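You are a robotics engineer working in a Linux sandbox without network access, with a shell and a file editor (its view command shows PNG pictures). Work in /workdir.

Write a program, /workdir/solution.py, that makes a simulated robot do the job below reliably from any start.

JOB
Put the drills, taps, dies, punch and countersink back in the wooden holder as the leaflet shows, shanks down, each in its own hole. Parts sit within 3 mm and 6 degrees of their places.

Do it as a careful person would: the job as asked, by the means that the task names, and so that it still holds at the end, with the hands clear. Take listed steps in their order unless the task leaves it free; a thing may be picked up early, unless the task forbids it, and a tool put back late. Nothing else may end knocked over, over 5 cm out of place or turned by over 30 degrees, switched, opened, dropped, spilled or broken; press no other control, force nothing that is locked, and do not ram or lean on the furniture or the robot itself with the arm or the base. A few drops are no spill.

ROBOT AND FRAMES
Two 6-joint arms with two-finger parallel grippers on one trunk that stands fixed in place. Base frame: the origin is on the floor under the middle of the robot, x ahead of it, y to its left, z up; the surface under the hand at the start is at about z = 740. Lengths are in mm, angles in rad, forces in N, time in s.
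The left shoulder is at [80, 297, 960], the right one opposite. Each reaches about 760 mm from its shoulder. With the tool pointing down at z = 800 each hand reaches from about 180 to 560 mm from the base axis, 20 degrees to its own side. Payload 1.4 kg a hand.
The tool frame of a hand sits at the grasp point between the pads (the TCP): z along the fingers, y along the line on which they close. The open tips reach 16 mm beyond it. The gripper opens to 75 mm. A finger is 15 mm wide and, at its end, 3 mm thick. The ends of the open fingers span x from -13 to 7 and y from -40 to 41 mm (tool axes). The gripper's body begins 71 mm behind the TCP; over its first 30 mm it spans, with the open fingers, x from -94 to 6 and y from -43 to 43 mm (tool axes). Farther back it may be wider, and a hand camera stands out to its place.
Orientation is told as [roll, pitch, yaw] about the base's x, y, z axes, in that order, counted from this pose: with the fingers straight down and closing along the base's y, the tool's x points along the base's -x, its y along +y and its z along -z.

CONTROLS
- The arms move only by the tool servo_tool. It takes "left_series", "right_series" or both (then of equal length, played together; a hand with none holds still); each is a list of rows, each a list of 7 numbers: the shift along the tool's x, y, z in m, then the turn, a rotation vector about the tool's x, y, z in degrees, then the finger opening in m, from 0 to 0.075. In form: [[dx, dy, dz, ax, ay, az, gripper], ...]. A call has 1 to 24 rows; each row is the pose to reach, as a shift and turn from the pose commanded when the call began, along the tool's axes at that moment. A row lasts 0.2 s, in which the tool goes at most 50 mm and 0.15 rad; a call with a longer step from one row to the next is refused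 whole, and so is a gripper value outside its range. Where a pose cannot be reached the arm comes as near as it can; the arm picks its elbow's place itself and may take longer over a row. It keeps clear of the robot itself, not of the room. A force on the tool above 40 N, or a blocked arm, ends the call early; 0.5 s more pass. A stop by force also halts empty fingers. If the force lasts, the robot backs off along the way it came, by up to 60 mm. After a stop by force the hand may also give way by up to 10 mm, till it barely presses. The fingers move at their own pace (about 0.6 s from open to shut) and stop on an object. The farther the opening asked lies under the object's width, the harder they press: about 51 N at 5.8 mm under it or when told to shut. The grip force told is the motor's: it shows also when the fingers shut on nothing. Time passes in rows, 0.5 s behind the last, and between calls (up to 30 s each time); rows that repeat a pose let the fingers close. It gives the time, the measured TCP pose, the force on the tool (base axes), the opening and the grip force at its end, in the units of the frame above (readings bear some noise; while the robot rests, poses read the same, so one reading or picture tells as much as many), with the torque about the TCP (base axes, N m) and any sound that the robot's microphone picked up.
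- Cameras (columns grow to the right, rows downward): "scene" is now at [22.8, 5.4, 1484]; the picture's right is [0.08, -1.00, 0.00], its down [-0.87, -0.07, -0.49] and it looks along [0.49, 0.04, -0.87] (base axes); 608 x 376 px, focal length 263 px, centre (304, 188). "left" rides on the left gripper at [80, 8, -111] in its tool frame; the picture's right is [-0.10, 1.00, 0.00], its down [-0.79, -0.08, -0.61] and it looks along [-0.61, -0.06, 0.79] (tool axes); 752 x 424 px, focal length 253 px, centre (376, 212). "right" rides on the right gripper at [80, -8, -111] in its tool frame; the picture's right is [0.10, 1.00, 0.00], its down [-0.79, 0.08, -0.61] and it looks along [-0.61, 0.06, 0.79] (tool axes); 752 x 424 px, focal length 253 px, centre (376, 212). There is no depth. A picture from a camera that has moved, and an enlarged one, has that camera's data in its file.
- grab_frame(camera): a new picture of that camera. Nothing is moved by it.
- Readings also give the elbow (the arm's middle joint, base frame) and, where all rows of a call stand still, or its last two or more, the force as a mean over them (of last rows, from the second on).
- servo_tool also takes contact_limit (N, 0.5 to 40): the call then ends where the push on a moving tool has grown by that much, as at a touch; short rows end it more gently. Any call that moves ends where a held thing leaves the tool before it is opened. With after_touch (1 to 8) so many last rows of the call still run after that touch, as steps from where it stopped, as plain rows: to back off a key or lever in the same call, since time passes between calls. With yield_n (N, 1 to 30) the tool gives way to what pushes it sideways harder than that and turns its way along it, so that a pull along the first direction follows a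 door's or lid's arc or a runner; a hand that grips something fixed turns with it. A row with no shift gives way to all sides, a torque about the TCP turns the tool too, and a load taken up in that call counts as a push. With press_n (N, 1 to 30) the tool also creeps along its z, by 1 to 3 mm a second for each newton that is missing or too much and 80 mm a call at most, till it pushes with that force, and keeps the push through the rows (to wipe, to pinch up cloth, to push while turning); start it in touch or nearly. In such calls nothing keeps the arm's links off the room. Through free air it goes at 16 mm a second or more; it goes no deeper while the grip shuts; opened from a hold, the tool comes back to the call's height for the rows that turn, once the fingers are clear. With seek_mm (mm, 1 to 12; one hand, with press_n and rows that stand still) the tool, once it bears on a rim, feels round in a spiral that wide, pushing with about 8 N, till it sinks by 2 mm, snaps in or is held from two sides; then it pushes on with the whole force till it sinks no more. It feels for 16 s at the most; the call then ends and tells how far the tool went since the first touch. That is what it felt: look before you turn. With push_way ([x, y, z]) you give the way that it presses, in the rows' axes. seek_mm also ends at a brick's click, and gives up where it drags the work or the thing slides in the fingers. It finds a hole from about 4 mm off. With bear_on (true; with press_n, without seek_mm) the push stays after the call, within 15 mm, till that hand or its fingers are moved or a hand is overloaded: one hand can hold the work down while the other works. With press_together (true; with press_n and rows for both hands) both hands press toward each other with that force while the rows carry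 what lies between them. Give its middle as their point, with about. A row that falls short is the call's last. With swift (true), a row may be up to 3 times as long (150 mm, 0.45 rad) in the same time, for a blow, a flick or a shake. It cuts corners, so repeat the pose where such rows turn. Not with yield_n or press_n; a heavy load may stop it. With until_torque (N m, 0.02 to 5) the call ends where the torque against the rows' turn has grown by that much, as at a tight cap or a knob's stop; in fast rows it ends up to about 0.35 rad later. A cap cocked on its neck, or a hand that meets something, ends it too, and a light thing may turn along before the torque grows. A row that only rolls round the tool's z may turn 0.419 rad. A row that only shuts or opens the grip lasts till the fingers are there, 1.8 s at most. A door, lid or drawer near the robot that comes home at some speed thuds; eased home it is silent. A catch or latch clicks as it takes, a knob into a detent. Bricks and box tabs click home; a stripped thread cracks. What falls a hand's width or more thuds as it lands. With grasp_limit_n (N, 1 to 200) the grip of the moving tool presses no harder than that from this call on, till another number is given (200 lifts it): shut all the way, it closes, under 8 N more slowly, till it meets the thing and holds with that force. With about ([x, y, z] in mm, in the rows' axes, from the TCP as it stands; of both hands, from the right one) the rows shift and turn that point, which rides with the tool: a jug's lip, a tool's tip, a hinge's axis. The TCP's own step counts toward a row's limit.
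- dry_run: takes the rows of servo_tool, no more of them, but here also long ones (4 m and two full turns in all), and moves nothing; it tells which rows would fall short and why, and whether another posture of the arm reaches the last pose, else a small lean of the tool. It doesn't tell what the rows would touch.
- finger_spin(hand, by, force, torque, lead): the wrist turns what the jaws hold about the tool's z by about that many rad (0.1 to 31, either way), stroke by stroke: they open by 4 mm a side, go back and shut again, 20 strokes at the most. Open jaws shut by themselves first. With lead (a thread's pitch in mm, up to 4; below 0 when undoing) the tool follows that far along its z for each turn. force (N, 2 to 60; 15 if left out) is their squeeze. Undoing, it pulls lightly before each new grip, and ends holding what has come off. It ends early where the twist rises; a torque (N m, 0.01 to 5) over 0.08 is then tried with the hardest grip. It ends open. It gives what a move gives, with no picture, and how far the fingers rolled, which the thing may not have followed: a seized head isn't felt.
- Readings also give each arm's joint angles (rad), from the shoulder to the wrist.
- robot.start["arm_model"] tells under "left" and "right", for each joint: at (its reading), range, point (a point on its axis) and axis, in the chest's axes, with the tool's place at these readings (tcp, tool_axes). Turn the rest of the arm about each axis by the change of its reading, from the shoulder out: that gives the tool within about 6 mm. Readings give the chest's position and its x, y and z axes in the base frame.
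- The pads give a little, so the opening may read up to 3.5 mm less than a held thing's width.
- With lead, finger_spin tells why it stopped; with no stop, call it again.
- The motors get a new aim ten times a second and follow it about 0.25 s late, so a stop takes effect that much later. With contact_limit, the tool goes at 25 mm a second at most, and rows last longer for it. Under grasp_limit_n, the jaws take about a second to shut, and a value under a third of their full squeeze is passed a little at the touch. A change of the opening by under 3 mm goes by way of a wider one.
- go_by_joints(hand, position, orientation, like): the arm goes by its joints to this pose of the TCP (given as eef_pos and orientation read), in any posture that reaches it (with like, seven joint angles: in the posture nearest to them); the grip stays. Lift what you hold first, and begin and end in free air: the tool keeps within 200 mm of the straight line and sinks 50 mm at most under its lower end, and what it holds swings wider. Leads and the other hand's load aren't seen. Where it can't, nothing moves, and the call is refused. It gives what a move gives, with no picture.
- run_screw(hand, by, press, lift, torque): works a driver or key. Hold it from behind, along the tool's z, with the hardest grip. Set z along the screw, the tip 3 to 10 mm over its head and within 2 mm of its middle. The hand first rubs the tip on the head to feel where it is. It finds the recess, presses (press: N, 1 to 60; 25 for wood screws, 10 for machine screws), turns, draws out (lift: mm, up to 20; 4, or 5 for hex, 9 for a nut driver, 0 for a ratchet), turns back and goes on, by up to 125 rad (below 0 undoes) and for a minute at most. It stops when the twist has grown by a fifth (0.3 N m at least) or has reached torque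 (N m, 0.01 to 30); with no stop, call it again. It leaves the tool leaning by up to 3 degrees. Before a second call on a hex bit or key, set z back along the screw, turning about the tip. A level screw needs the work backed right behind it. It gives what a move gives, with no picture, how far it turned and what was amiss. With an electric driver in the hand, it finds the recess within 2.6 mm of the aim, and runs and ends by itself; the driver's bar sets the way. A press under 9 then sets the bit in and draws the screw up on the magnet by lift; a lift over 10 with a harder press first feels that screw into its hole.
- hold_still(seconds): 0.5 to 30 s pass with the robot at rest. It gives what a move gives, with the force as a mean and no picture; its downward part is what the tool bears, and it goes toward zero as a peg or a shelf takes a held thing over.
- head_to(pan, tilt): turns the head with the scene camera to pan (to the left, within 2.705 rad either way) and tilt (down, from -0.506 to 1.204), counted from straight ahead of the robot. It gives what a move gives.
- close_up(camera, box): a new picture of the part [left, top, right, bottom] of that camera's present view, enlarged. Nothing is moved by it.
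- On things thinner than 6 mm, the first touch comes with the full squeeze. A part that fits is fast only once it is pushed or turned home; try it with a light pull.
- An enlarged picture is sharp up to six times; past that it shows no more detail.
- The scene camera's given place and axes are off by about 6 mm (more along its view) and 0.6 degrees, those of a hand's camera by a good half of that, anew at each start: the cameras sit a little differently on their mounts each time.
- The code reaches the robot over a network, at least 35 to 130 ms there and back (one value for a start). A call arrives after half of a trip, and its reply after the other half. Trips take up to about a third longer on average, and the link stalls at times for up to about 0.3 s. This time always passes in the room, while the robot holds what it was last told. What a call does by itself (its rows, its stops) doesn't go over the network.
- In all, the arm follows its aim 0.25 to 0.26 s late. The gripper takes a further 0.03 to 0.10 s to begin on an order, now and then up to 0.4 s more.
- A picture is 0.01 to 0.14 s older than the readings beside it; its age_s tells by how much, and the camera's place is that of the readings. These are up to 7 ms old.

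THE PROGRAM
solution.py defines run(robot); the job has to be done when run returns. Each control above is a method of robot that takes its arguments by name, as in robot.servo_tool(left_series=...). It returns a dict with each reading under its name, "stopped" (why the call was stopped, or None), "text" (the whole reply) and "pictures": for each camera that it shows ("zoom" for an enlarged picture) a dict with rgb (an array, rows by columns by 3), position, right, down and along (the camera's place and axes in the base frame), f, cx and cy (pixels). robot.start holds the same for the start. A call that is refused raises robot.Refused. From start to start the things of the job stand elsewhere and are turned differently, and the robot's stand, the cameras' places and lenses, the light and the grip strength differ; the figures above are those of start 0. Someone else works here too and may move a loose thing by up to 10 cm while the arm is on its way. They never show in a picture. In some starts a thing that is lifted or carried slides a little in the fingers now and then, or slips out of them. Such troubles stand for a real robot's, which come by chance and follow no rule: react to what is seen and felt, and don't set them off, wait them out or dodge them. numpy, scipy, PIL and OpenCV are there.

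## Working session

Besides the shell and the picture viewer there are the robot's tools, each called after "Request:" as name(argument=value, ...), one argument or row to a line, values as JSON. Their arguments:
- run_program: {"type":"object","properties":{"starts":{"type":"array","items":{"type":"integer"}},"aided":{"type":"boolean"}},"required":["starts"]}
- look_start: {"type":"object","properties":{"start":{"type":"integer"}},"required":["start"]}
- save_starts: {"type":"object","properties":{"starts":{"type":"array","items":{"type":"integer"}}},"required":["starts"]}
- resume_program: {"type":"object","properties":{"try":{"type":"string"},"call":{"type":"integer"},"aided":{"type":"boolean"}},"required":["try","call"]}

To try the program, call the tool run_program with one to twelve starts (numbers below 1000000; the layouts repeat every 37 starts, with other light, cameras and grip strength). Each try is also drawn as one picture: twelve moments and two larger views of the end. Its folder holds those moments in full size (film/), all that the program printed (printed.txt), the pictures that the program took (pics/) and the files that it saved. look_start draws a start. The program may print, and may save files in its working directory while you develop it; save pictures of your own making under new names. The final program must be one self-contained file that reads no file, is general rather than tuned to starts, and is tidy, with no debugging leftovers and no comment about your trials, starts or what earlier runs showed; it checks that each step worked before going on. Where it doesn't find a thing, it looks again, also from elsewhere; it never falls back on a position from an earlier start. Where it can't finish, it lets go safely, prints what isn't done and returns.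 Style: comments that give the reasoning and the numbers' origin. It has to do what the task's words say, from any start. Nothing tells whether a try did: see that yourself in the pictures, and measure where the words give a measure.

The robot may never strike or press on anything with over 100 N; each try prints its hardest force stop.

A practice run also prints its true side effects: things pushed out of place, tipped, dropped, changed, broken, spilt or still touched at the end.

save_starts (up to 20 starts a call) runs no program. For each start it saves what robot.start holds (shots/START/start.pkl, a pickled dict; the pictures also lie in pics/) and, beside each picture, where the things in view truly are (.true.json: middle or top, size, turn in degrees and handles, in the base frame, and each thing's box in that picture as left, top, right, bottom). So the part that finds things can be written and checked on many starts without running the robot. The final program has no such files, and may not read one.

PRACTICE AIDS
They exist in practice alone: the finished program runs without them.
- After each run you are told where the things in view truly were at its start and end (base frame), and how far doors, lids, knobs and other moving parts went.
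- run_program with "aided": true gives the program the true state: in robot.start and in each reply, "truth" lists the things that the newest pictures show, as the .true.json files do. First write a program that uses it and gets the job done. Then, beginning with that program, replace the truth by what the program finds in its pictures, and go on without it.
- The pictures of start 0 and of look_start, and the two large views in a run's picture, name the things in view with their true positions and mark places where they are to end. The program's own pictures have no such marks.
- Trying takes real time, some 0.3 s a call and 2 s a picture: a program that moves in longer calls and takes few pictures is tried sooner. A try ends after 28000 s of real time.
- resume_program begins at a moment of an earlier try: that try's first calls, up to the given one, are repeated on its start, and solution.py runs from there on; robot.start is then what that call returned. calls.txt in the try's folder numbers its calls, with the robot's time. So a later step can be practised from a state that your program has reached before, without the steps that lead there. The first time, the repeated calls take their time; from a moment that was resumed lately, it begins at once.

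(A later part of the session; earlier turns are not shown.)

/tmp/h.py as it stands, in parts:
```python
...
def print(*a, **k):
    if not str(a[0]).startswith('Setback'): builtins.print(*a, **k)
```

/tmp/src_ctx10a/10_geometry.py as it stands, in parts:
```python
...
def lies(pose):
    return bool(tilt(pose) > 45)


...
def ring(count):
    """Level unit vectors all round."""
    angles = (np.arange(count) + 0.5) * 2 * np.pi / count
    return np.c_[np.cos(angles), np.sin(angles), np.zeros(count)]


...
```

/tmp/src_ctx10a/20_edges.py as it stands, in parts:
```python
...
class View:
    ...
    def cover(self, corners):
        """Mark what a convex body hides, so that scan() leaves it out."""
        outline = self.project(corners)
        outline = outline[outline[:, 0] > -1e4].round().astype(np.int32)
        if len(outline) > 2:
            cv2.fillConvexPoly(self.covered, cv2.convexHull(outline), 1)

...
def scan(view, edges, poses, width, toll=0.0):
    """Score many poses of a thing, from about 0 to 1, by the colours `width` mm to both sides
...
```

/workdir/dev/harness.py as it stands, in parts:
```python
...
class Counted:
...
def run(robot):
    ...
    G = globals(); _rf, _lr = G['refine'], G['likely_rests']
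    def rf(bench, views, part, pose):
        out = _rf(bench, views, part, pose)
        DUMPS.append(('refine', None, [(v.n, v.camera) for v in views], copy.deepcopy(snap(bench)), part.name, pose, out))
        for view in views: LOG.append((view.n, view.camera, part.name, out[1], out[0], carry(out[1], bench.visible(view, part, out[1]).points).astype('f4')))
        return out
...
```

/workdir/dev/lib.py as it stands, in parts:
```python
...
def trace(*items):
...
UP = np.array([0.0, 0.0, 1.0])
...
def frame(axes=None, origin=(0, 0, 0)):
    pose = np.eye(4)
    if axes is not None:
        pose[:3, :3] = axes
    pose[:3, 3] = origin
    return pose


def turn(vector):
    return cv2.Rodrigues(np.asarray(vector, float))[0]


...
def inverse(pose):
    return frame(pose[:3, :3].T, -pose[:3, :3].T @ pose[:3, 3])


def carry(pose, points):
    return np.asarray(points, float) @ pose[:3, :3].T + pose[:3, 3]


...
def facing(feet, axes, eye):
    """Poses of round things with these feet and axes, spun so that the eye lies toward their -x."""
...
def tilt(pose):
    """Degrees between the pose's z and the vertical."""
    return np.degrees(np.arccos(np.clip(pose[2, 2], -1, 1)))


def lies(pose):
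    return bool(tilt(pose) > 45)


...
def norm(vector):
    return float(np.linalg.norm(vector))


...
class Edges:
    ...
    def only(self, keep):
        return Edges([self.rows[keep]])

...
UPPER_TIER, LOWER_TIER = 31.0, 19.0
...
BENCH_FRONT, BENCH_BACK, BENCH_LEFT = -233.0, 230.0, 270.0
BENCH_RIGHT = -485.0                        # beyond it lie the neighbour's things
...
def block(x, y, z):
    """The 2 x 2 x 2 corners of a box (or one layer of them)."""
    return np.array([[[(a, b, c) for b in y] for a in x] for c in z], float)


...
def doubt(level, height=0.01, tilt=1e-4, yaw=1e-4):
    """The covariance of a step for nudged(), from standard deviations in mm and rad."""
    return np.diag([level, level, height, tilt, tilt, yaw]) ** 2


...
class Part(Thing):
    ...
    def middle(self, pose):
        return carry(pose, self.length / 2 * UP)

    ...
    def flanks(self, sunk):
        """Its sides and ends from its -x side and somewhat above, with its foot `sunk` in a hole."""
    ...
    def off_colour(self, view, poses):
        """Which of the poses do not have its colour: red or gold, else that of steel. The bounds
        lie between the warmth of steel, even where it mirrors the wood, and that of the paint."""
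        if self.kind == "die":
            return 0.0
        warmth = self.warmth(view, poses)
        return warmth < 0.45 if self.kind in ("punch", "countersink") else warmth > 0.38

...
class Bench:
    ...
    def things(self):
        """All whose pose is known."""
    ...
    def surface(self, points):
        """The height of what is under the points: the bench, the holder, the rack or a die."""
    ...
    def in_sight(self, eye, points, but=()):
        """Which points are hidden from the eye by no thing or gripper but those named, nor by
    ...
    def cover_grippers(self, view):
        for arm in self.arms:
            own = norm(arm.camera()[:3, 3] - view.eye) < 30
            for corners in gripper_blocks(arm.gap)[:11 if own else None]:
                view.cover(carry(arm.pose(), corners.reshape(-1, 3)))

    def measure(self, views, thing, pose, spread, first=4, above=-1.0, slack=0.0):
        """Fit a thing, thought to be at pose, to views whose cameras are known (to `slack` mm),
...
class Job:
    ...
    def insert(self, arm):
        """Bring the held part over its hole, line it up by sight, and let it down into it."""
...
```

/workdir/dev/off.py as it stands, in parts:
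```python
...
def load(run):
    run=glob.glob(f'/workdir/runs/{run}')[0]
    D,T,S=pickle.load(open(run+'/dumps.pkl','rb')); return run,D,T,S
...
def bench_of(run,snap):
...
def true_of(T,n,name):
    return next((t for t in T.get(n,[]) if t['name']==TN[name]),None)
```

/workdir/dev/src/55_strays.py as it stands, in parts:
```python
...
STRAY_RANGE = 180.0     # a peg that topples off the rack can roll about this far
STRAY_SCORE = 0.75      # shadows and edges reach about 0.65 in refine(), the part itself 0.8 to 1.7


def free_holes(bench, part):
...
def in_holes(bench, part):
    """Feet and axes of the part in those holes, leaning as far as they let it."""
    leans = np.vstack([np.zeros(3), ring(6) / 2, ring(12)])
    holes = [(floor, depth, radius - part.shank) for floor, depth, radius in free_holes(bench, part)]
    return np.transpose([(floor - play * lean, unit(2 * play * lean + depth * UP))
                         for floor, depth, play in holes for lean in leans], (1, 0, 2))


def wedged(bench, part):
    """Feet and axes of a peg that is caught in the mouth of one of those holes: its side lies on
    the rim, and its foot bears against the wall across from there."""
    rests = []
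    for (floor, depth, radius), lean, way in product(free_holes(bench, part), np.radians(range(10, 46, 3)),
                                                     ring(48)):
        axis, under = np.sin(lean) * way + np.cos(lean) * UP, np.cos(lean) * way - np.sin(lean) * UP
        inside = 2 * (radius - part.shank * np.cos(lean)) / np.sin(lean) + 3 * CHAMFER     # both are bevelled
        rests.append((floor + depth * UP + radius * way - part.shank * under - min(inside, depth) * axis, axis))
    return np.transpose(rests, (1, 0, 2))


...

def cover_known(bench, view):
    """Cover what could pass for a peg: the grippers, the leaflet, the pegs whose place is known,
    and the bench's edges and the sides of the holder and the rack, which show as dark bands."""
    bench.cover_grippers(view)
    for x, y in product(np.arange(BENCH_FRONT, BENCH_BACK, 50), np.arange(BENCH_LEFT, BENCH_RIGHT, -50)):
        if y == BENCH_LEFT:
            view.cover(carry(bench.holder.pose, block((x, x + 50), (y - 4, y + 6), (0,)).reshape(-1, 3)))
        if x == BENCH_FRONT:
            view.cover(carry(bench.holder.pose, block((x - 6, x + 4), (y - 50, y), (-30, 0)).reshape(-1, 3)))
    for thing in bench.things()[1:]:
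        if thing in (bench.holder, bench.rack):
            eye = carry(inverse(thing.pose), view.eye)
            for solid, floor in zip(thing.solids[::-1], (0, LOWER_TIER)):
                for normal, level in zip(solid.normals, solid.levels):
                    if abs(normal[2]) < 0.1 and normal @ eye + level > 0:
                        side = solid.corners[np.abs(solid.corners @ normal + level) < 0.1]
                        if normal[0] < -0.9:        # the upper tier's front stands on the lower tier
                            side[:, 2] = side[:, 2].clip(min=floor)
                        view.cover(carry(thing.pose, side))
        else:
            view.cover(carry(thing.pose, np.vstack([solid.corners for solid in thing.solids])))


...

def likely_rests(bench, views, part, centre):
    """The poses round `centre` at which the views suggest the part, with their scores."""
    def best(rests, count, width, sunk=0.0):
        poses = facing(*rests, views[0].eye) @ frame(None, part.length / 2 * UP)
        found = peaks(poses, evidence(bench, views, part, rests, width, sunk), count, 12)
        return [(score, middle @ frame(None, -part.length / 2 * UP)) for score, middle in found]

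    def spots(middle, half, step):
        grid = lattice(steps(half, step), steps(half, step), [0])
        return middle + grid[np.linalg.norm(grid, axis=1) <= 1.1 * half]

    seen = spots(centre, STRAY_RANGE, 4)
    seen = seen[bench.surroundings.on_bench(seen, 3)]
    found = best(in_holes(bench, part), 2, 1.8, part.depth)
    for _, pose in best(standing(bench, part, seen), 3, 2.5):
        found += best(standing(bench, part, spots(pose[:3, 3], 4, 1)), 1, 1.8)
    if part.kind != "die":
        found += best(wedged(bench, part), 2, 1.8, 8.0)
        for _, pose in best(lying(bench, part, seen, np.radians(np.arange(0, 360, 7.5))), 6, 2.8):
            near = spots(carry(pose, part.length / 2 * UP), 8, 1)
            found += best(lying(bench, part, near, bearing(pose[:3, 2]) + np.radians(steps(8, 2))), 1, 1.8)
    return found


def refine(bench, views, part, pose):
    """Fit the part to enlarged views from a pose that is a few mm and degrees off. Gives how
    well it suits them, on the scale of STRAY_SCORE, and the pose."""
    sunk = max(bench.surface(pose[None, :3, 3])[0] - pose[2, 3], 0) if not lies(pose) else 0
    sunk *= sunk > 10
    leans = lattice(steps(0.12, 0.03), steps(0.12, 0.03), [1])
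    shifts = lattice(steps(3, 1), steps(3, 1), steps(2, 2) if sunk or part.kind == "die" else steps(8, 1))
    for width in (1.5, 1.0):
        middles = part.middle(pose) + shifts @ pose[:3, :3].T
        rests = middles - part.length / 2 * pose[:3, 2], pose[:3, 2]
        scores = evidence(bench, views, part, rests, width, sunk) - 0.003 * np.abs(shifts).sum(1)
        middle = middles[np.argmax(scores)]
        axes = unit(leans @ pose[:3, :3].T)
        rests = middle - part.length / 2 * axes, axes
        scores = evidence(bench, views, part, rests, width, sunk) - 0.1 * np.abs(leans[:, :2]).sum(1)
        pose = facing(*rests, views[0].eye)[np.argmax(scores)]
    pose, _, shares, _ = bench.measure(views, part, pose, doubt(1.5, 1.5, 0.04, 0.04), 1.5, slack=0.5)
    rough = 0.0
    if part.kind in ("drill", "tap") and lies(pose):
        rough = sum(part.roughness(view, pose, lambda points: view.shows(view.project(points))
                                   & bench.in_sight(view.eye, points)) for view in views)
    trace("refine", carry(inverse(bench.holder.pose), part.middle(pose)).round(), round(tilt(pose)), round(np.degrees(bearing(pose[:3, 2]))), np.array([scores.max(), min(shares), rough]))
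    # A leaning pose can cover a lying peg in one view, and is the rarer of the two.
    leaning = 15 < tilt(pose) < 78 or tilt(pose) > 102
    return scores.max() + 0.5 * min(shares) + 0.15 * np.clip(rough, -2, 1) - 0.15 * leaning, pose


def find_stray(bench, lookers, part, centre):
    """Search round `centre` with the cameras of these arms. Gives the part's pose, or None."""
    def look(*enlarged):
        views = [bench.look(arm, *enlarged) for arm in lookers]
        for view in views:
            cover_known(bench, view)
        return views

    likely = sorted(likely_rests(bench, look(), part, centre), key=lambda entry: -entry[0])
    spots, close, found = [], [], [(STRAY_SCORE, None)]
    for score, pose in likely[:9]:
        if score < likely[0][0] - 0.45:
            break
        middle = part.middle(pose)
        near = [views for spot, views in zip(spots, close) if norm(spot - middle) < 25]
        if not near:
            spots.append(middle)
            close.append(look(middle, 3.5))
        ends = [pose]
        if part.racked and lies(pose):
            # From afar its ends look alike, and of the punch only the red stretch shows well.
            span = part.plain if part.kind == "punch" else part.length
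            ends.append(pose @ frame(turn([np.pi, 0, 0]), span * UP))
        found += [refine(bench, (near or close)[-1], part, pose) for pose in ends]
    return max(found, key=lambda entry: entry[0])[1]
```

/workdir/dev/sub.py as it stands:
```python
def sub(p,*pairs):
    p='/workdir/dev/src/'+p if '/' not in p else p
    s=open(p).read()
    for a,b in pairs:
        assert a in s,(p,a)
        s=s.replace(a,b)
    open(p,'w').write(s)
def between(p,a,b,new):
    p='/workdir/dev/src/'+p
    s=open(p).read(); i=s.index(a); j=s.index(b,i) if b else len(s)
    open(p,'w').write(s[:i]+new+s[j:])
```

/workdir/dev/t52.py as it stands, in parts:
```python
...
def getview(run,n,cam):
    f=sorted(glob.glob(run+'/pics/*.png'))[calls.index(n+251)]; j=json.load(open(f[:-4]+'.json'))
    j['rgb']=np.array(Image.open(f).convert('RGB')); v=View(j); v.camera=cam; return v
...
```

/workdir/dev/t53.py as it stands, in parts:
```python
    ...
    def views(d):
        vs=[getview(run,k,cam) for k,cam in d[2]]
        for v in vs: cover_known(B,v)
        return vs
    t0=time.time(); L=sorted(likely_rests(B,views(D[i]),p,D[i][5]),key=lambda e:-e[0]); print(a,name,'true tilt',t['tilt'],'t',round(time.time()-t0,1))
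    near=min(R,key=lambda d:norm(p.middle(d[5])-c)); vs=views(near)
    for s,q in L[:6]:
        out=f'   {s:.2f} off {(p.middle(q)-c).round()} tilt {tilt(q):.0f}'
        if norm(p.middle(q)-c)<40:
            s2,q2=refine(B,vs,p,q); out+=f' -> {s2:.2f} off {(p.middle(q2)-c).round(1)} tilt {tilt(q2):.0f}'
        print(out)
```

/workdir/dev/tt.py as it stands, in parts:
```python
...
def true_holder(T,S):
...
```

View /workdir/dev/m.png

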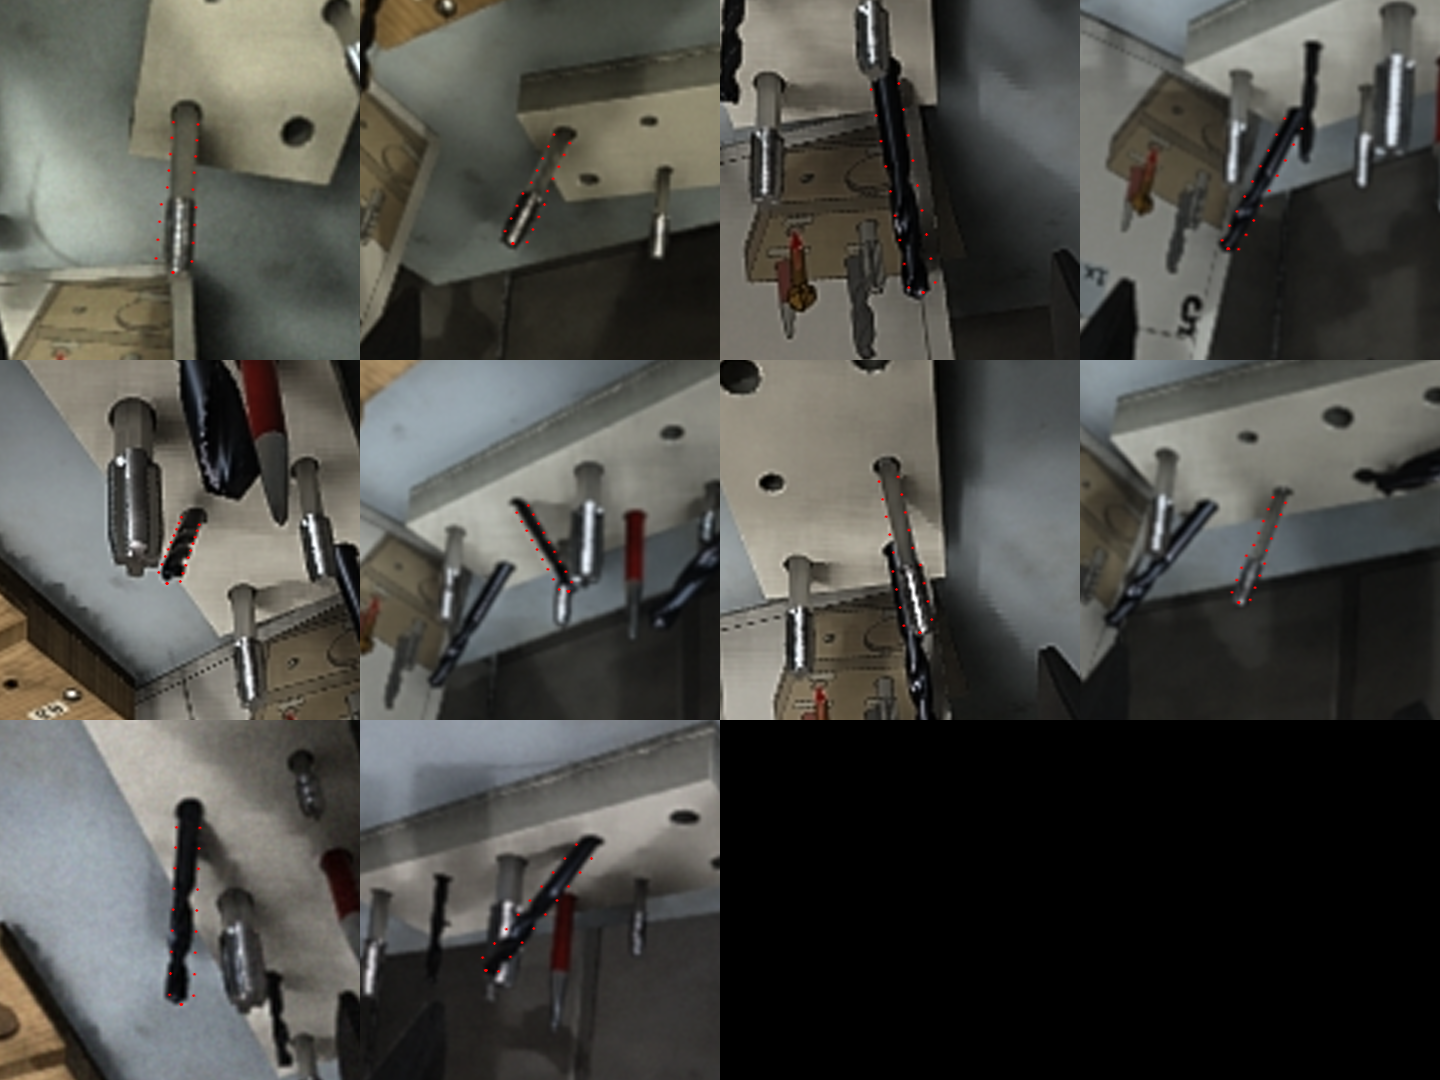

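```bash
cd /workdir/dev; export OMP_NUM_THREADS=1; cat > /tmp/e7.py <<'EOF'
import sys; sys.path.insert(0,'/workdir/dev')
from sub import *
between('55_strays.py','def cover_known','def likely_rests','''def cover_known(bench, view, sunk):
    """Cover what could pass for a peg: the grippers and the parts whose place is known. Unless its
    foot is sunk in a hole, so could the leaflet's drawings, and the bench's edges and the sides of
    the holder and the rack, which show as dark bands."""
    view.covered[:] = 0
    bench.cover_grippers(view)
    for thing in bench.things():
        if thing in bench.parts or thing is bench.leaflet and not sunk:
            view.cover(carry(thing.pose, np.vstack([solid.corners for solid in thing.solids])))
        elif thing in (bench.holder, bench.rack) and not sunk:
            eye = carry(inverse(thing.pose), view.eye)
            for solid, floor in zip(thing.solids[::-1], (0, LOWER_TIER)):
                for normal, level in zip(solid.normals, solid.levels):
                    if abs(normal[2]) < 0.1 and normal @ eye + level > 0:
                        side = solid.corners[np.abs(solid.corners @ normal + level) < 0.1]
                        if normal[0] < -0.9:        # the upper tier's front stands on the lower tier
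                            side[:, 2] = side[:, 2].clip(min=floor)
                        view.cover(carry(thing.pose, side))
        elif thing is bench.surroundings and not sunk:
            bands = [block((x, x + 50), (BENCH_LEFT - 4, BENCH_LEFT + 6), (0,))
                     for x in np.arange(BENCH_FRONT, BENCH_BACK, 50)]
            bands += [block((BENCH_FRONT - 6, BENCH_FRONT + 4), (y - 50, y), (-30, 0))
                      for y in np.arange(BENCH_LEFT, BENCH_RIGHT, -50)]
            for band in bands:
                view.cover(carry(thing.pose, band.reshape(-1, 3)))


def evidence(bench, views, part, rests, width, sunk):
    """How much the views speak for each of these rests. What is hidden counts neither way."""
    feet, axes = rests
    middles, total = feet + (part.length + sunk) / 2 * axes, 0.0
    for view in views:
        cover_known(bench, view, sunk)
        poses = facing(feet, axes, view.eye)
        eye = carry(inverse(poses[len(poses) // 2]), view.eye)
        marks = part.marks(eye) if part.kind == "die" else part.flanks(sunk)
        scores = scan(view, marks, poses, width, toll=0.45) - 0.4 * part.off_colour(view, poses)
        total += scores * bench.in_sight(view.eye, middles, bench.parts + bench.arms)
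    return total


''')
sub('55_strays.py',
('''    """The poses round `centre` at which the views suggest the part, with their scores."""''',
'''    """The poses round `centre` at which the views suggest the part: each with its score before it,
    and behind it how deep the foot is sunk in a hole."""'''),
('[(score, middle @ frame(None, -part.length / 2 * UP)) for score, middle in found]','[(score, middle @ frame(None, -part.length / 2 * UP), sunk) for score, middle in found]'),
('for _, pose in best(standing','for _, pose, _ in best(standing'),
('for _, pose in best(lying','for _, pose, _ in best(lying'),
('def refine(bench, views, part, pose):','def refine(bench, views, part, pose, sunk):'),
('''    sunk = max(bench.surface(pose[None, :3, 3])[0] - pose[2, 3], 0) if not lies(pose) else 0
    sunk *= sunk > 10
''',''),
('''    pose, _, shares, _ = bench.measure(views, part, pose, doubt(1.5, 1.5, 0.04, 0.04), 1.5, slack=0.5)
''','''    above = sunk - 1 if part.kind != "die" else -1.0
    pose, _, shares, _ = bench.measure(views, part, pose, doubt(1.5, 1.5, 0.04, 0.04), 1.5, above, slack=0.5)
'''),
('    leaning = 15 < tilt(pose) < 78 or tilt(pose) > 102\n','    leaning = not sunk and (15 < tilt(pose) < 78 or tilt(pose) > 102)\n'),
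('''    def look(*enlarged):
        views = [bench.look(arm, *enlarged) for arm in lookers]
        for view in views:
            cover_known(bench, view)
        return views

''','''    def look(*enlarged):
        return [bench.look(arm, *enlarged) for arm in lookers]

'''),
('for score, pose in likely[:9]:','for score, pose, sunk in likely[:9]:'),
('refine(bench, (near or close)[-1], part, pose) for','refine(bench, (near or close)[-1], part, pose, sunk) for'))
sub('/workdir/dev/harness.py',('def rf(bench, views, part, pose):\n        out = _rf(bench, views, part, pose)','def rf(bench, views, part, pose, sunk):\n        out = _rf(bench, views, part, pose, sunk)'))
sub('/workdir/dev/t53.py',('        for v in vs: cover_known(B,v)\n',''),('for s,q in L[:6]:','for s,q,sk in L[:4]:'),('refine(B,vs,p,q)','refine(B,vs,p,q,sk)'),("tilt {tilt(q):.0f}'\n        if","tilt {tilt(q):.0f} sunk {sk}'\n        if"))
EOF
python3 /tmp/e7.py && ./build.sh dev/harness.py && python3 t53.py 040_start2003:461 040_start2019:131 040_start2019:228 040_start2019:875 040_start2025:107; sed -n 135,200p src/20_edges.py
```

```text
040_start2003:461 M12 tap true tilt 21 t 4.6
   0.54 off [ 1.  1. -0.] tilt 22 sunk 8.0 -> 1.07 off [ 0.5 -0.2 -1.3] tilt 22
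   0.24 off [-10.  71. -30.] tilt 64 sunk 0.0
   0.24 off [  7.  74. -47.] tilt 88 sunk 0.0
   0.22 off [-124. -120.  -32.] tilt 112 sunk 0.0
040_start2019:131 10.2 mm drill true tilt 38 t 4.3
   0.79 off [-1.  0. -1.] tilt 40 sunk 8.0 -> 1.02 off [-1.8 -0.  -3. ] tilt 40
   0.52 off [-49.  25. -51.] tilt 90 sunk 0.0
   0.52 off [-49.  25. -51.] tilt 90 sunk 0.0
   0.47 off [-180.   21.  -30.] tilt 64 sunk 0.0
040_start2019:228 6.8 mm drill true tilt 30 t 4.0
   0.62 off [-2.  5. -3.] tilt 37 sunk 8.0 -> 1.03 off [ 1.6  1.4 -4.3] tilt 33
   0.55 off [-74.  70. -28.] tilt 60 sunk 0.0
   0.54 off [-82.  13.  -4.] tilt 28 sunk 8.0
   0.51 off [-79.  90. -36.] tilt 71 sunk 0.0
040_start2019:875 M10 tap true tilt 22 t 3.6
   0.57 off [50. -4. -7.] tilt 40 sunk 8.0
   0.56 off [-1. -0. -1.] tilt 22 sunk 8.0 -> 1.14 off [-0.5  0.8 -1.3] tilt 22
   0.55 off [ 30. -47. -11.] tilt 0 sunk 23.0
   0.50 off [-93.  -7. -21.] tilt 88 sunk 0.0
040_start2025:107 8.5 mm drill true tilt 31 t 3.3
   0.58 off [ 1.  1. -2.] tilt 37 sunk 8.0 -> 1.14 off [-0.7  0.2  0. ] tilt 31
   0.49 off [-13.   6.  -2.] tilt 10 sunk 8.0 -> 0.34 off [-11.9   5.3  -6.4] tilt 11
   0.49 off [ 25.  -8. -29.] tilt 61 sunk 0.0 -> 0.22 off [ 28.9  -8.4 -36.9] tilt 61
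   0.47 off [-36.  74. -50.] tilt 90 sunk 0.0

def find_edges(view, edges, camera, reach):
    """Search `reach` pixels to both sides of each edge point. Gives the pixels found, the
    edges' normals there, how far off they lay, and weights that are zero where nothing shows."""
    pixels = view.project(edges.points, camera)
    along = view.project(edges.points + 0.1 * edges.along, camera) - pixels
    inward = view.project(edges.points + 0.1 * edges.inward, camera) - pixels
    normals = unit(along[:, ::-1] * [1, -1])
    normals *= np.where(np.sum(normals * inward, 1) < 0, -1, 1)[:, None]
    way = steps(reach + 0.5, 0.5)
    spots = pixels[:, None] + way[None, :, None] * normals[:, None]
    slope, relative = contrast(edges, *(view.sample(spots + s * normals[:, None]) for s in (1.1, -1.1)))
    peak = (slope[:, 1:-1] >= slope[:, :-2]) & (slope[:, 1:-1] > slope[:, 2:])
    favour = np.exp(-0.5 * (way[1:-1] / reach) ** 2)
    best = np.argmax(np.where(peak, relative[:, 1:-1] * favour, -1), axis=1)
    index = np.arange(len(best))
    before, top, after = (slope[index, best + k] for k in range(3))
    fine = 0.25 * (before - after) / np.minimum(before - 2 * top + after, -1e-6)
    off = way[best + 1] + np.clip(fine, -0.25, 0.25)
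    found = pixels + off[:, None] * normals
    # Grain and wood figure give slopes up to about 0.035; true edges 0.1 and more.
    weights = np.clip((relative[index, best + 1] - 0.035) / 0.1, 0, 1) * peak[index, best] * view.shows(found)
    return found, normals, off, weights * edges.weight


def fit_edges(sightings, place, start, prior, first, guess=None):
    """Fit parameters so that the edges of each (view, edges) meet the picture's. place(parameters)
    gives the camera's pose in the frame of each; prior is the inverse covariance round `start`.
    The search begins `first` pixels of a plain picture wide, from the cameras `guess` if given.
    Gives the parameters, their covariance, and for each sighting the share of edges met."""
    views, models = zip(*sightings)
    owner = np.concatenate([np.full(len(edges), index) for index, edges in enumerate(models)])
    # Blur makes bright things look a pixel or so too wide: each sighting may swell or shrink.
    count, swell = len(start), np.eye(len(models))[owner]
    start, prior = np.r_[start, np.zeros(len(models))], block_diag(prior, np.eye(len(models)))
    values = start
    # The search narrows in four rounds to the width of an edge's blur, which grows with the zoom.
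    focus = np.array([view.f for view in views])
    for reaches in np.geomspace(first * focus / PLAIN_FOCUS, 1.7 + focus / 1000, 4):
        cameras, guess, reach = guess or place(values[:count]), None, reaches[owner]
        hits = map(find_edges, views, models, cameras, reaches)
        found, normals, off, weights = (np.concatenate(column) for column in zip(*hits))

        def misses(trial):
            pixels = map(View.project, views, [edges.points for edges in models], place(trial[:count]))
            return np.sum((np.vstack(list(pixels)) - found) * normals, axis=1) + swell @ trial[count:]

        miss = misses(values)
        slopes = np.array([misses(values + 1e-5 * e) - miss for e in np.eye(len(values))]).T / 1e-5
        for _ in range(4):
            robust = weights / (1 + (off / (0.35 * reach)) ** 2) ** 2
            # Neighbouring points err alike, so each counts as good to one pixel only.
            information = prior + slopes.T @ (robust[:, None] * slopes)
            step = -np.linalg.solve(information, slopes.T @ (robust * miss) + prior @ (values - start))
            values = values + step
            off = miss = miss + slopes @ step
    wanted = np.concatenate([edges.weight for edges in models])
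    met = np.minimum(2 * weights, wanted) * (np.abs(miss) < 0.5 * reach)
    return values[:count], np.linalg.inv(information)[:count, :count], met @ swell / (wanted @ swell)
```

```bash
cd /workdir/dev; export OMP_NUM_THREADS=1; python3 - <<'EOF'
import sys; sys.path.insert(0,'/workdir/dev')
from sub import *
sub('55_strays.py',('''    above = sunk - 1 if part.kind != "die" else -1.0
''',''),('1.5, above, slack','1.5, slack'))
EOF
./build.sh dev/harness.py
cat > t55.py <<'EOF'
# t55.py RUN...: replay the first stray search after each loss; all candidates that have logged close views are refined
from off import *
from tt import true_holder
import lib, time, re
for r in sys.argv[1:]:
    run,D,T,S=load(r); Ht=true_holder(T,S)
    for l in open(run+'/trace.txt'):
        if ' LOST ' not in l: continue
        n=int(l.split()[0][1:])
        i=next((i for i,d in enumerate(D) if d[0]=='stray' and d[2][0][0]>=n),None); R=[]
        if i is None: continue
        for d in D[i+1:]:
            if d[0]!='refine': break
            R.append(d)
        name=D[i][4]; t=next((true_of(T,k,name) for k in sorted(T) if k>=n and true_of(T,k,name)),None); B,J=bench_of(run,D[i][3]); p=B.names[name]
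        if not t or not R: continue
        c=carry(B.holder.pose@inverse(Ht),t['centre'])
        def views(d): return [getview(run,k,cam) for k,cam in d[2]]
        L=sorted(likely_rests(B,views(D[i]),p,D[i][5]),key=lambda e:-e[0])[:9]; L=[e for e in L if e[0]>=L[0][0]-.45]
        F=[]
        for s,q,sk in L:
            near=min(R,key=lambda d:norm(p.middle(d[5])-p.middle(q)))
            if norm(p.middle(near[5])-p.middle(q))>70: continue
            vs=views(near); ends=[q]
            if p.racked and lies(q): ends.append(q@frame(turn([np.pi,0,0]),(p.plain if p.kind=='punch' else p.length)*UP))
            F+=[(*refine(B,vs,p,e,sk),sk) for e in ends]
        old=max(R,key=lambda d:d[6][0])[6]; new=max(F,key=lambda e:e[0]) if F else (0,np.eye(4),0)
        wrong=max([f[0] for f in F if norm(p.middle(f[1])-c)>12],default=0)
        print(r[-4:],n,name,'tilt',t['tilt'],f'old {old[0]:.2f} d{norm(p.middle(old[1])-c):.0f} | new {new[0]:.2f} d{norm(p.middle(new[1])-c):.0f} t{tilt(new[1]):.0f} s{new[2]:.0f} wrong {wrong:.2f}',flush=True)
EOF
(python3 t55.py 040_start2000 040_start2001 040_start2003 040_start2007 > /tmp/a.txt 2>&1 &  python3 t55.py 040_start2010 040_start2013 040_start2019 040_start2025 > /tmp/b.txt 2>&1; wait); cat /tmp/a.txt /tmp/b.txt
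```

```text
2000 126 8.5 mm drill tilt 0 old 1.01 d3 | new 1.08 d1 t1 s23 wrong 0.72
2000 293 M12 tap tilt 0 old 0.80 d2 | new 0.87 d2 t0 s23 wrong 0.68
2000 402 countersink tilt 82 old 0.82 d3 | new 0.82 d3 t79 s0 wrong 0.19
2001 32 M8 die tilt 0 old 0.74 d2 | new 0.74 d2 t2 s0 wrong 0.48
2001 60 14 mm drill tilt 90 old 0.56 d775 | new 0.56 d775 t90 s0 wrong 0.56
2001 407 8.5 mm drill tilt 0 old 0.99 d1 | new 0.99 d1 t0 s23 wrong 0.67
2001 469 6.8 mm drill tilt 5 old 1.15 d4 | new 1.34 d0 t4 s23 wrong 0.59
2001 567 M16 tap tilt 90 old 0.41 d29 | new 0.41 d29 t66 s0 wrong 0.41
2001 719 M10 tap tilt 88 old 0.89 d7 | new 0.89 d7 t87 s0 wrong 0.65
2001 830 countersink tilt 0 old 0.83 d3 | new 0.83 d3 t1 s0 wrong 0.35
2001 913 M12 die tilt 0 old 0.88 d1 | new 0.90 d1 t0 s5 wrong 0.00
2003 103 8.5 mm drill tilt 90 old 1.36 d1 | new 1.36 d1 t90 s0 wrong 0.62
2003 318 punch tilt 0 old 0.95 d1 | new 0.95 d1 t0 s0 wrong 0.25
2003 380 M16 tap tilt 90 old 1.18 d2 | new 1.18 d2 t90 s0 wrong 1.06
2003 461 M12 tap tilt 21 old 0.40 d89 | new 1.07 d1 t22 s8 wrong 0.46
2003 735 M10 tap tilt 0 old 0.89 d4 | new 0.93 d2 t1 s23 wrong 0.73
2003 800 M8 tap tilt 0 old 0.72 d5 | new 0.88 d2 t4 s23 wrong 0.51
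2003 926 countersink tilt 82 old 0.38 d328 | new 0.38 d328 t90 s0 wrong 0.38
2007 100 8.5 mm drill tilt 90 old 0.61 d106 | new 0.75 d106 t70 s0 wrong 0.75
2007 246 6.8 mm drill tilt 0 old 1.04 d3 | new 1.02 d1 t1 s23 wrong 0.83
2007 378 M12 tap tilt 5 old 0.86 d1 | new 0.91 d1 t6 s23 wrong 0.47
2007 443 M10 tap tilt 0 old 0.96 d1 | new 0.95 d3 t1 s23 wrong 0.64
2007 514 M8 tap tilt 0 old 0.71 d6 | new 0.84 d1 t2 s23 wrong 0.52
2007 664 countersink tilt 79 old 0.55 d18 | new 0.63 d17 t16 s23 wrong 0.63
2007 785 M12 die tilt 0 old 0.84 d1 | new 0.84 d1 t1 s0 wrong 0.00
2007 868 M8 die tilt 0 old 0.93 d1 | new 0.93 d1 t2 s0 wrong 0.43
2010 59 14 mm drill tilt 90 old 0.86 d14 | new 0.86 d14 t90 s0 wrong 0.86
2010 244 punch tilt 0 old 1.10 d1 | new 1.18 d1 t1 s23 wrong 0.00
2010 304 M16 tap tilt 0 old 0.63 d3 | new 0.81 d4 t3 s23 wrong 0.54
2010 422 M10 tap tilt 7 old 1.05 d3 | new 1.04 d1 t6 s23 wrong 0.70
2010 495 M8 tap tilt 0 old 0.97 d1 | new 0.97 d1 t8 s23 wrong 0.66
2010 647 M10 die tilt 0 old 0.84 d1 | new 0.97 d1 t1 s5 wrong 0.23
2010 669 M8 die tilt 0 old 0.66 d0 | new 0.48 d2 t8 s0 wrong 0.00
2013 140 8.5 mm drill tilt 0 old 0.98 d0 | new 1.07 d0 t2 s23 wrong 0.00
2013 189 punch tilt 90 old 1.08 d1 | new 1.10 d1 t90 s0 wrong 0.80
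2013 265 M16 tap tilt 90 old 0.80 d58 | new 0.80 d58 t92 s0 wrong 0.80
2013 385 M12 tap tilt 5 old 1.02 d6 | new 0.72 d6 t7 s8 wrong 0.42
2013 443 M10 tap tilt 0 old 0.95 d1 | new 0.94 d1 t0 s23 wrong 0.58
2013 544 countersink tilt 82 old 1.14 d1 | new 1.14 d1 t82 s0 wrong 0.00
2013 645 M12 die tilt 0 old 0.77 d1 | new 0.77 d1 t1 s0 wrong 0.23
2019 32 14 mm drill tilt 47 old 0.32 d60 | new 0.31 d59 t91 s0 wrong 0.31
2019 131 10.2 mm drill tilt 38 old 0.75 d80 | new 0.77 d80 t89 s0 wrong 0.77
2019 228 6.8 mm drill tilt 30 old 0.77 d108 | new 0.77 d108 t88 s0 wrong 0.77
2019 543 M16 tap tilt 90 old 0.92 d5 | new 0.92 d5 t90 s0 wrong 0.70
2019 621 M12 tap tilt 0 old 0.75 d154 | new 0.87 d4 t1 s23 wrong 0.84
2019 875 M10 tap tilt 22 old 0.51 d93 | new 1.14 d2 t22 s8 wrong 0.96
2019 1143 M12 die tilt 0 old 0.78 d1 | new 0.78 d1 t1 s0 wrong 0.06
2025 107 8.5 mm drill tilt 31 old 0.70 d137 | new 1.14 d1 t31 s8 wrong 0.70
2025 370 6.8 mm drill tilt 6 old 1.40 d1 | new 1.35 d1 t6 s23 wrong 0.75
2025 466 M16 tap tilt 90 old 1.14 d5 | new 1.14 d5 t90 s0 wrong 0.47
2025 1067 M8 die tilt 0 old 1.01 d1 | new 1.01 d1 t1 s0 wrong 0.00
2025 1281 M12 tap tilt 112 old 0.73 d5 | new 0.73 d5 t112 s0 wrong 0.35
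2025 1660 M10 tap tilt 87 old 1.19 d4 | new 1.19 d4 t88 s0 wrong 0.65
```

```bash
cd /workdir/dev; export OMP_NUM_THREADS=1; python3 t53.py 040_start2013:385 040_start2010:669 040_start2013:265 040_start2003:926 040_start2001:567 040_start2019:32;  python3 dv.py 040_start2013:385 040_start2010:669 040_start2013:265 040_start2003:926 040_start2001:567 040_start2019:32 && echo ok
```

```text
040_start2013:385 M12 tap true tilt 5 t 4.4
   0.58 off [ 0.  0. -1.] tilt 5 sunk 23.0 -> 0.72 off [-0.9 -0.5 -3.6] tilt 7
   0.50 off [-4. -1.  6.] tilt 10 sunk 8.0 -> 0.72 off [-1.6  0.3  5.4] tilt 7
   0.45 off [ 22.  39. -18.] tilt 60 sunk 0.0
   0.45 off [ 22.  39. -18.] tilt 60 sunk 0.0
040_start2010:669 M8 die true tilt 0 t 0.3
   0.58 off [ 0. -0. -1.] tilt 8 sunk 5.0 -> 0.46 off [-1.1 -1.1 -0.2] tilt 16
   0.40 off [-1. -1.  4.] tilt 0 sunk 0.0 -> 0.48 off [-1.  -0.8  1.6] tilt 8
   0.13 off [-12.   4.   4.] tilt 0 sunk 0.0 -> 0.15 off [-13.4   5.2   6.4] tilt 4
   0.13 off [ -25. -104.   14.] tilt 0 sunk 0.0
040_start2013:265 M16 tap true tilt 90 t 4.0
   0.48 off [ 2.  4. -0.] tilt 88 sunk 0.0 -> 0.37 off [-3.   1.1 -6.2] tilt 85
   0.48 off [ 2.  4. -0.] tilt 88 sunk 0.0 -> 0.37 off [-3.   1.1 -6.2] tilt 85
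   0.35 off [ -3. -54.  19.] tilt 88 sunk 0.0
   0.35 off [ 6. -9. 15.] tilt 66 sunk 0.0 -> -0.04 off [  5.3 -11.8  15.9] tilt 64
040_start2003:926 countersink true tilt 82 t 4.3
   0.39 off [123. 289.  16.] tilt 76 sunk 0.0
   0.31 off [120. 343.  16.] tilt 76 sunk 0.0
   0.30 off [121. 304.  15.] tilt 90 sunk 0.0
   0.27 off [109. 269.  18.] tilt 83 sunk 0.0
040_start2001:567 M16 tap true tilt 90 t 4.8
   0.30 off [-15.  20.  14.] tilt 67 sunk 0.0 -> 0.41 off [-16.5  17.5  15.9] tilt 66
   0.27 off [-28. 114.  25.] tilt 55 sunk 0.0
   0.26 off [-17. 149.  19.] tilt 61 sunk 0.0
   0.20 off [  1. 143.  -0.] tilt 88 sunk 0.0
040_start2019:32 14 mm drill true tilt 47 t 2.9
   0.42 off [ 14.  31. -52.] tilt 90 sunk 0.0
   0.42 off [ -2.  30. -52.] tilt 90 sunk 0.0
   0.37 off [-22.  10. -27.] tilt 90 sunk 0.0 -> 0.08 off [-23.1   8.  -24.5] tilt 90
   0.34 off [ 40.  26. -52.] tilt 90 sunk 0.0
040_start2013:385 M12 tap {'tilt': 5, 'foot_top_z': [745.0, 821.0]} near (np.float64(1.02), array([-1., -0., -6.]), 4) top 1.02
040_start2010:669 M8 die {'tilt': 0, 'foot_top_z': [755.0, 764.0]} near (np.float64(0.66), array([-0.,  0.,  0.]), 4) top 0.66
040_start2013:265 M16 tap {'tilt': 90, 'foot_top_z': [739.0, 757.0]} near (np.float64(0.7), array([ 3.,  2., -6.]), 91) top 0.8
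040_start2003:926 countersink {'tilt': 82, 'foot_top_z': [734.0, 763.0]} near None top 0.38
040_start2001:567 M16 tap {'tilt': 90, 'foot_top_z': [739.0, 758.0]} near (np.float64(0.41), array([-16.,  18.,  16.]), 66) top 0.41
040_start2019:32 14 mm drill {'tilt': 47, 'foot_top_z': [757.0, 841.0]} near (np.float64(0.08), array([-22.,  10., -24.]), 88) top 0.32
ok
```

View /workdir/dev/m.png

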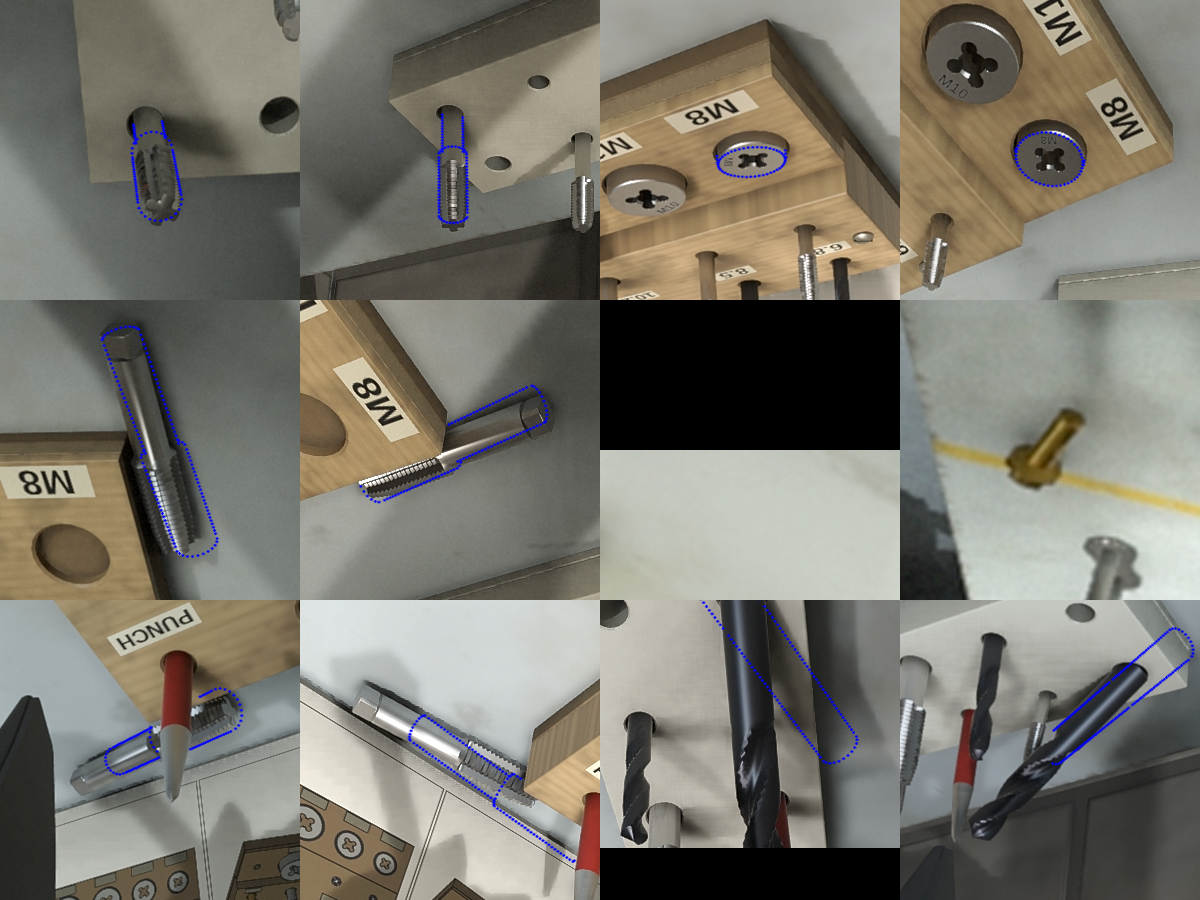

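```bash
cd /workdir/dev; export OMP_NUM_THREADS=1; cat > /tmp/e8.py <<'EOF'
import sys; sys.path.insert(0,'/workdir/dev')
from sub import *
sub('55_strays.py',
('''    """Feet and axes of the part in those holes, leaning as far as they let it."""
    leans = np.vstack([np.zeros(3), ring(6) / 2, ring(12)])
''','''    """Feet and axes of the part in those holes, a peg leaning as far as they let it."""
    leans = np.vstack([np.zeros(3), ring(6) / 2, ring(12)]) * (part.kind != "die")
'''),
('np.radians(range(10, 46, 3))','np.radians(range(10, 50, 3))'),
('''        marks = part.marks(eye) if part.kind == "die" else part.flanks(sunk)
        scores = scan(view, marks, poses, width, toll=0.45) - 0.4 * part.off_colour(view, poses)
''','''        marks = part.marks(eye) if part.kind == "die" else part.flanks(sunk)
        marks = marks.only(marks.points[:, 2] >= sunk)
        scores = scan(view, marks, poses, width, toll=0.45) - 0.4 * part.off_colour(view, poses)
'''),
('''    spots, close, found = [], [], [(STRAY_SCORE, None)]
''','''    spots, close, found = [], [], [(DIE_SCORE if part.kind == "die" else STRAY_SCORE, None)]
'''),
('''STRAY_SCORE = 0.75      # shadows and edges reach about 0.65 in refine(), the part itself 0.8 to 1.7
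''','''STRAY_SCORE = 0.75      # shadows and edges reach about 0.65 in refine(), the part itself 0.8 to 1.7
DIE_SCORE = 0.6         # nothing that is not the die reaches 0.5 as one
'''))
sub('10_geometry.py',('''    return bool(tilt(pose) > 45)''','''    """A peg that is caught in a hole leans by up to 50 degrees, one propped on the holder by 55 or more."""
    return bool(tilt(pose) > 52)'''))
EOF
python3 /tmp/e8.py && ./build.sh dev/harness.py;  python3 t53.py 040_start2010:669 040_start2019:32 040_start2001:913 040_start2010:647 | grep -v 'sunk 0.0$'
```

```text
040_start2010:669 M8 die true tilt 0 t 0.3
   0.56 off [ 0. -0. -0.] tilt 0 sunk 5.0 -> 1.03 off [ 0.   0.2 -0.6] tilt 1
   0.40 off [-1. -1.  4.] tilt 0 sunk 0.0 -> 0.48 off [-1.  -0.8  1.6] tilt 8
   0.13 off [-12.   4.   4.] tilt 0 sunk 0.0 -> 0.15 off [-13.4   5.2   6.4] tilt 4
040_start2019:32 14 mm drill true tilt 47 t 2.9
   0.51 off [-2.  3. -1.] tilt 49 sunk 8.0 -> 1.01 off [-3.5  1.9 -2.1] tilt 47
   0.37 off [-22.  10. -27.] tilt 90 sunk 0.0 -> 0.08 off [-23.1   8.  -24.5] tilt 90
040_start2001:913 M12 die true tilt 0 t 0.3
   0.50 off [ 0.  0. -1.] tilt 0 sunk 5.0 -> 0.96 off [ 0.4 -0.3 -0.6] tilt 0
   0.50 off [ 0. -0. -1.] tilt 0 sunk 0.0 -> 0.88 off [ 0.5 -0.3 -0.7] tilt 0
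040_start2010:647 M10 die true tilt 0 t 0.3
   0.62 off [ 0. -1. -0.] tilt 0 sunk 5.0 -> 1.07 off [ 0.5 -0.6 -0.7] tilt 1
   0.58 off [ 0. -0. -0.] tilt 0 sunk 0.0 -> 0.84 off [ 0.4 -0.5 -0.6] tilt 1
   0.25 off [-12.   4.   4.] tilt 0 sunk 0.0 -> 0.23 off [-10.3   5.3   5.6] tilt 2
   0.06 off [-27.  12.   4.] tilt 0 sunk 0.0 -> 0.08 off [-25.8  13.5   2. ] tilt 6
```

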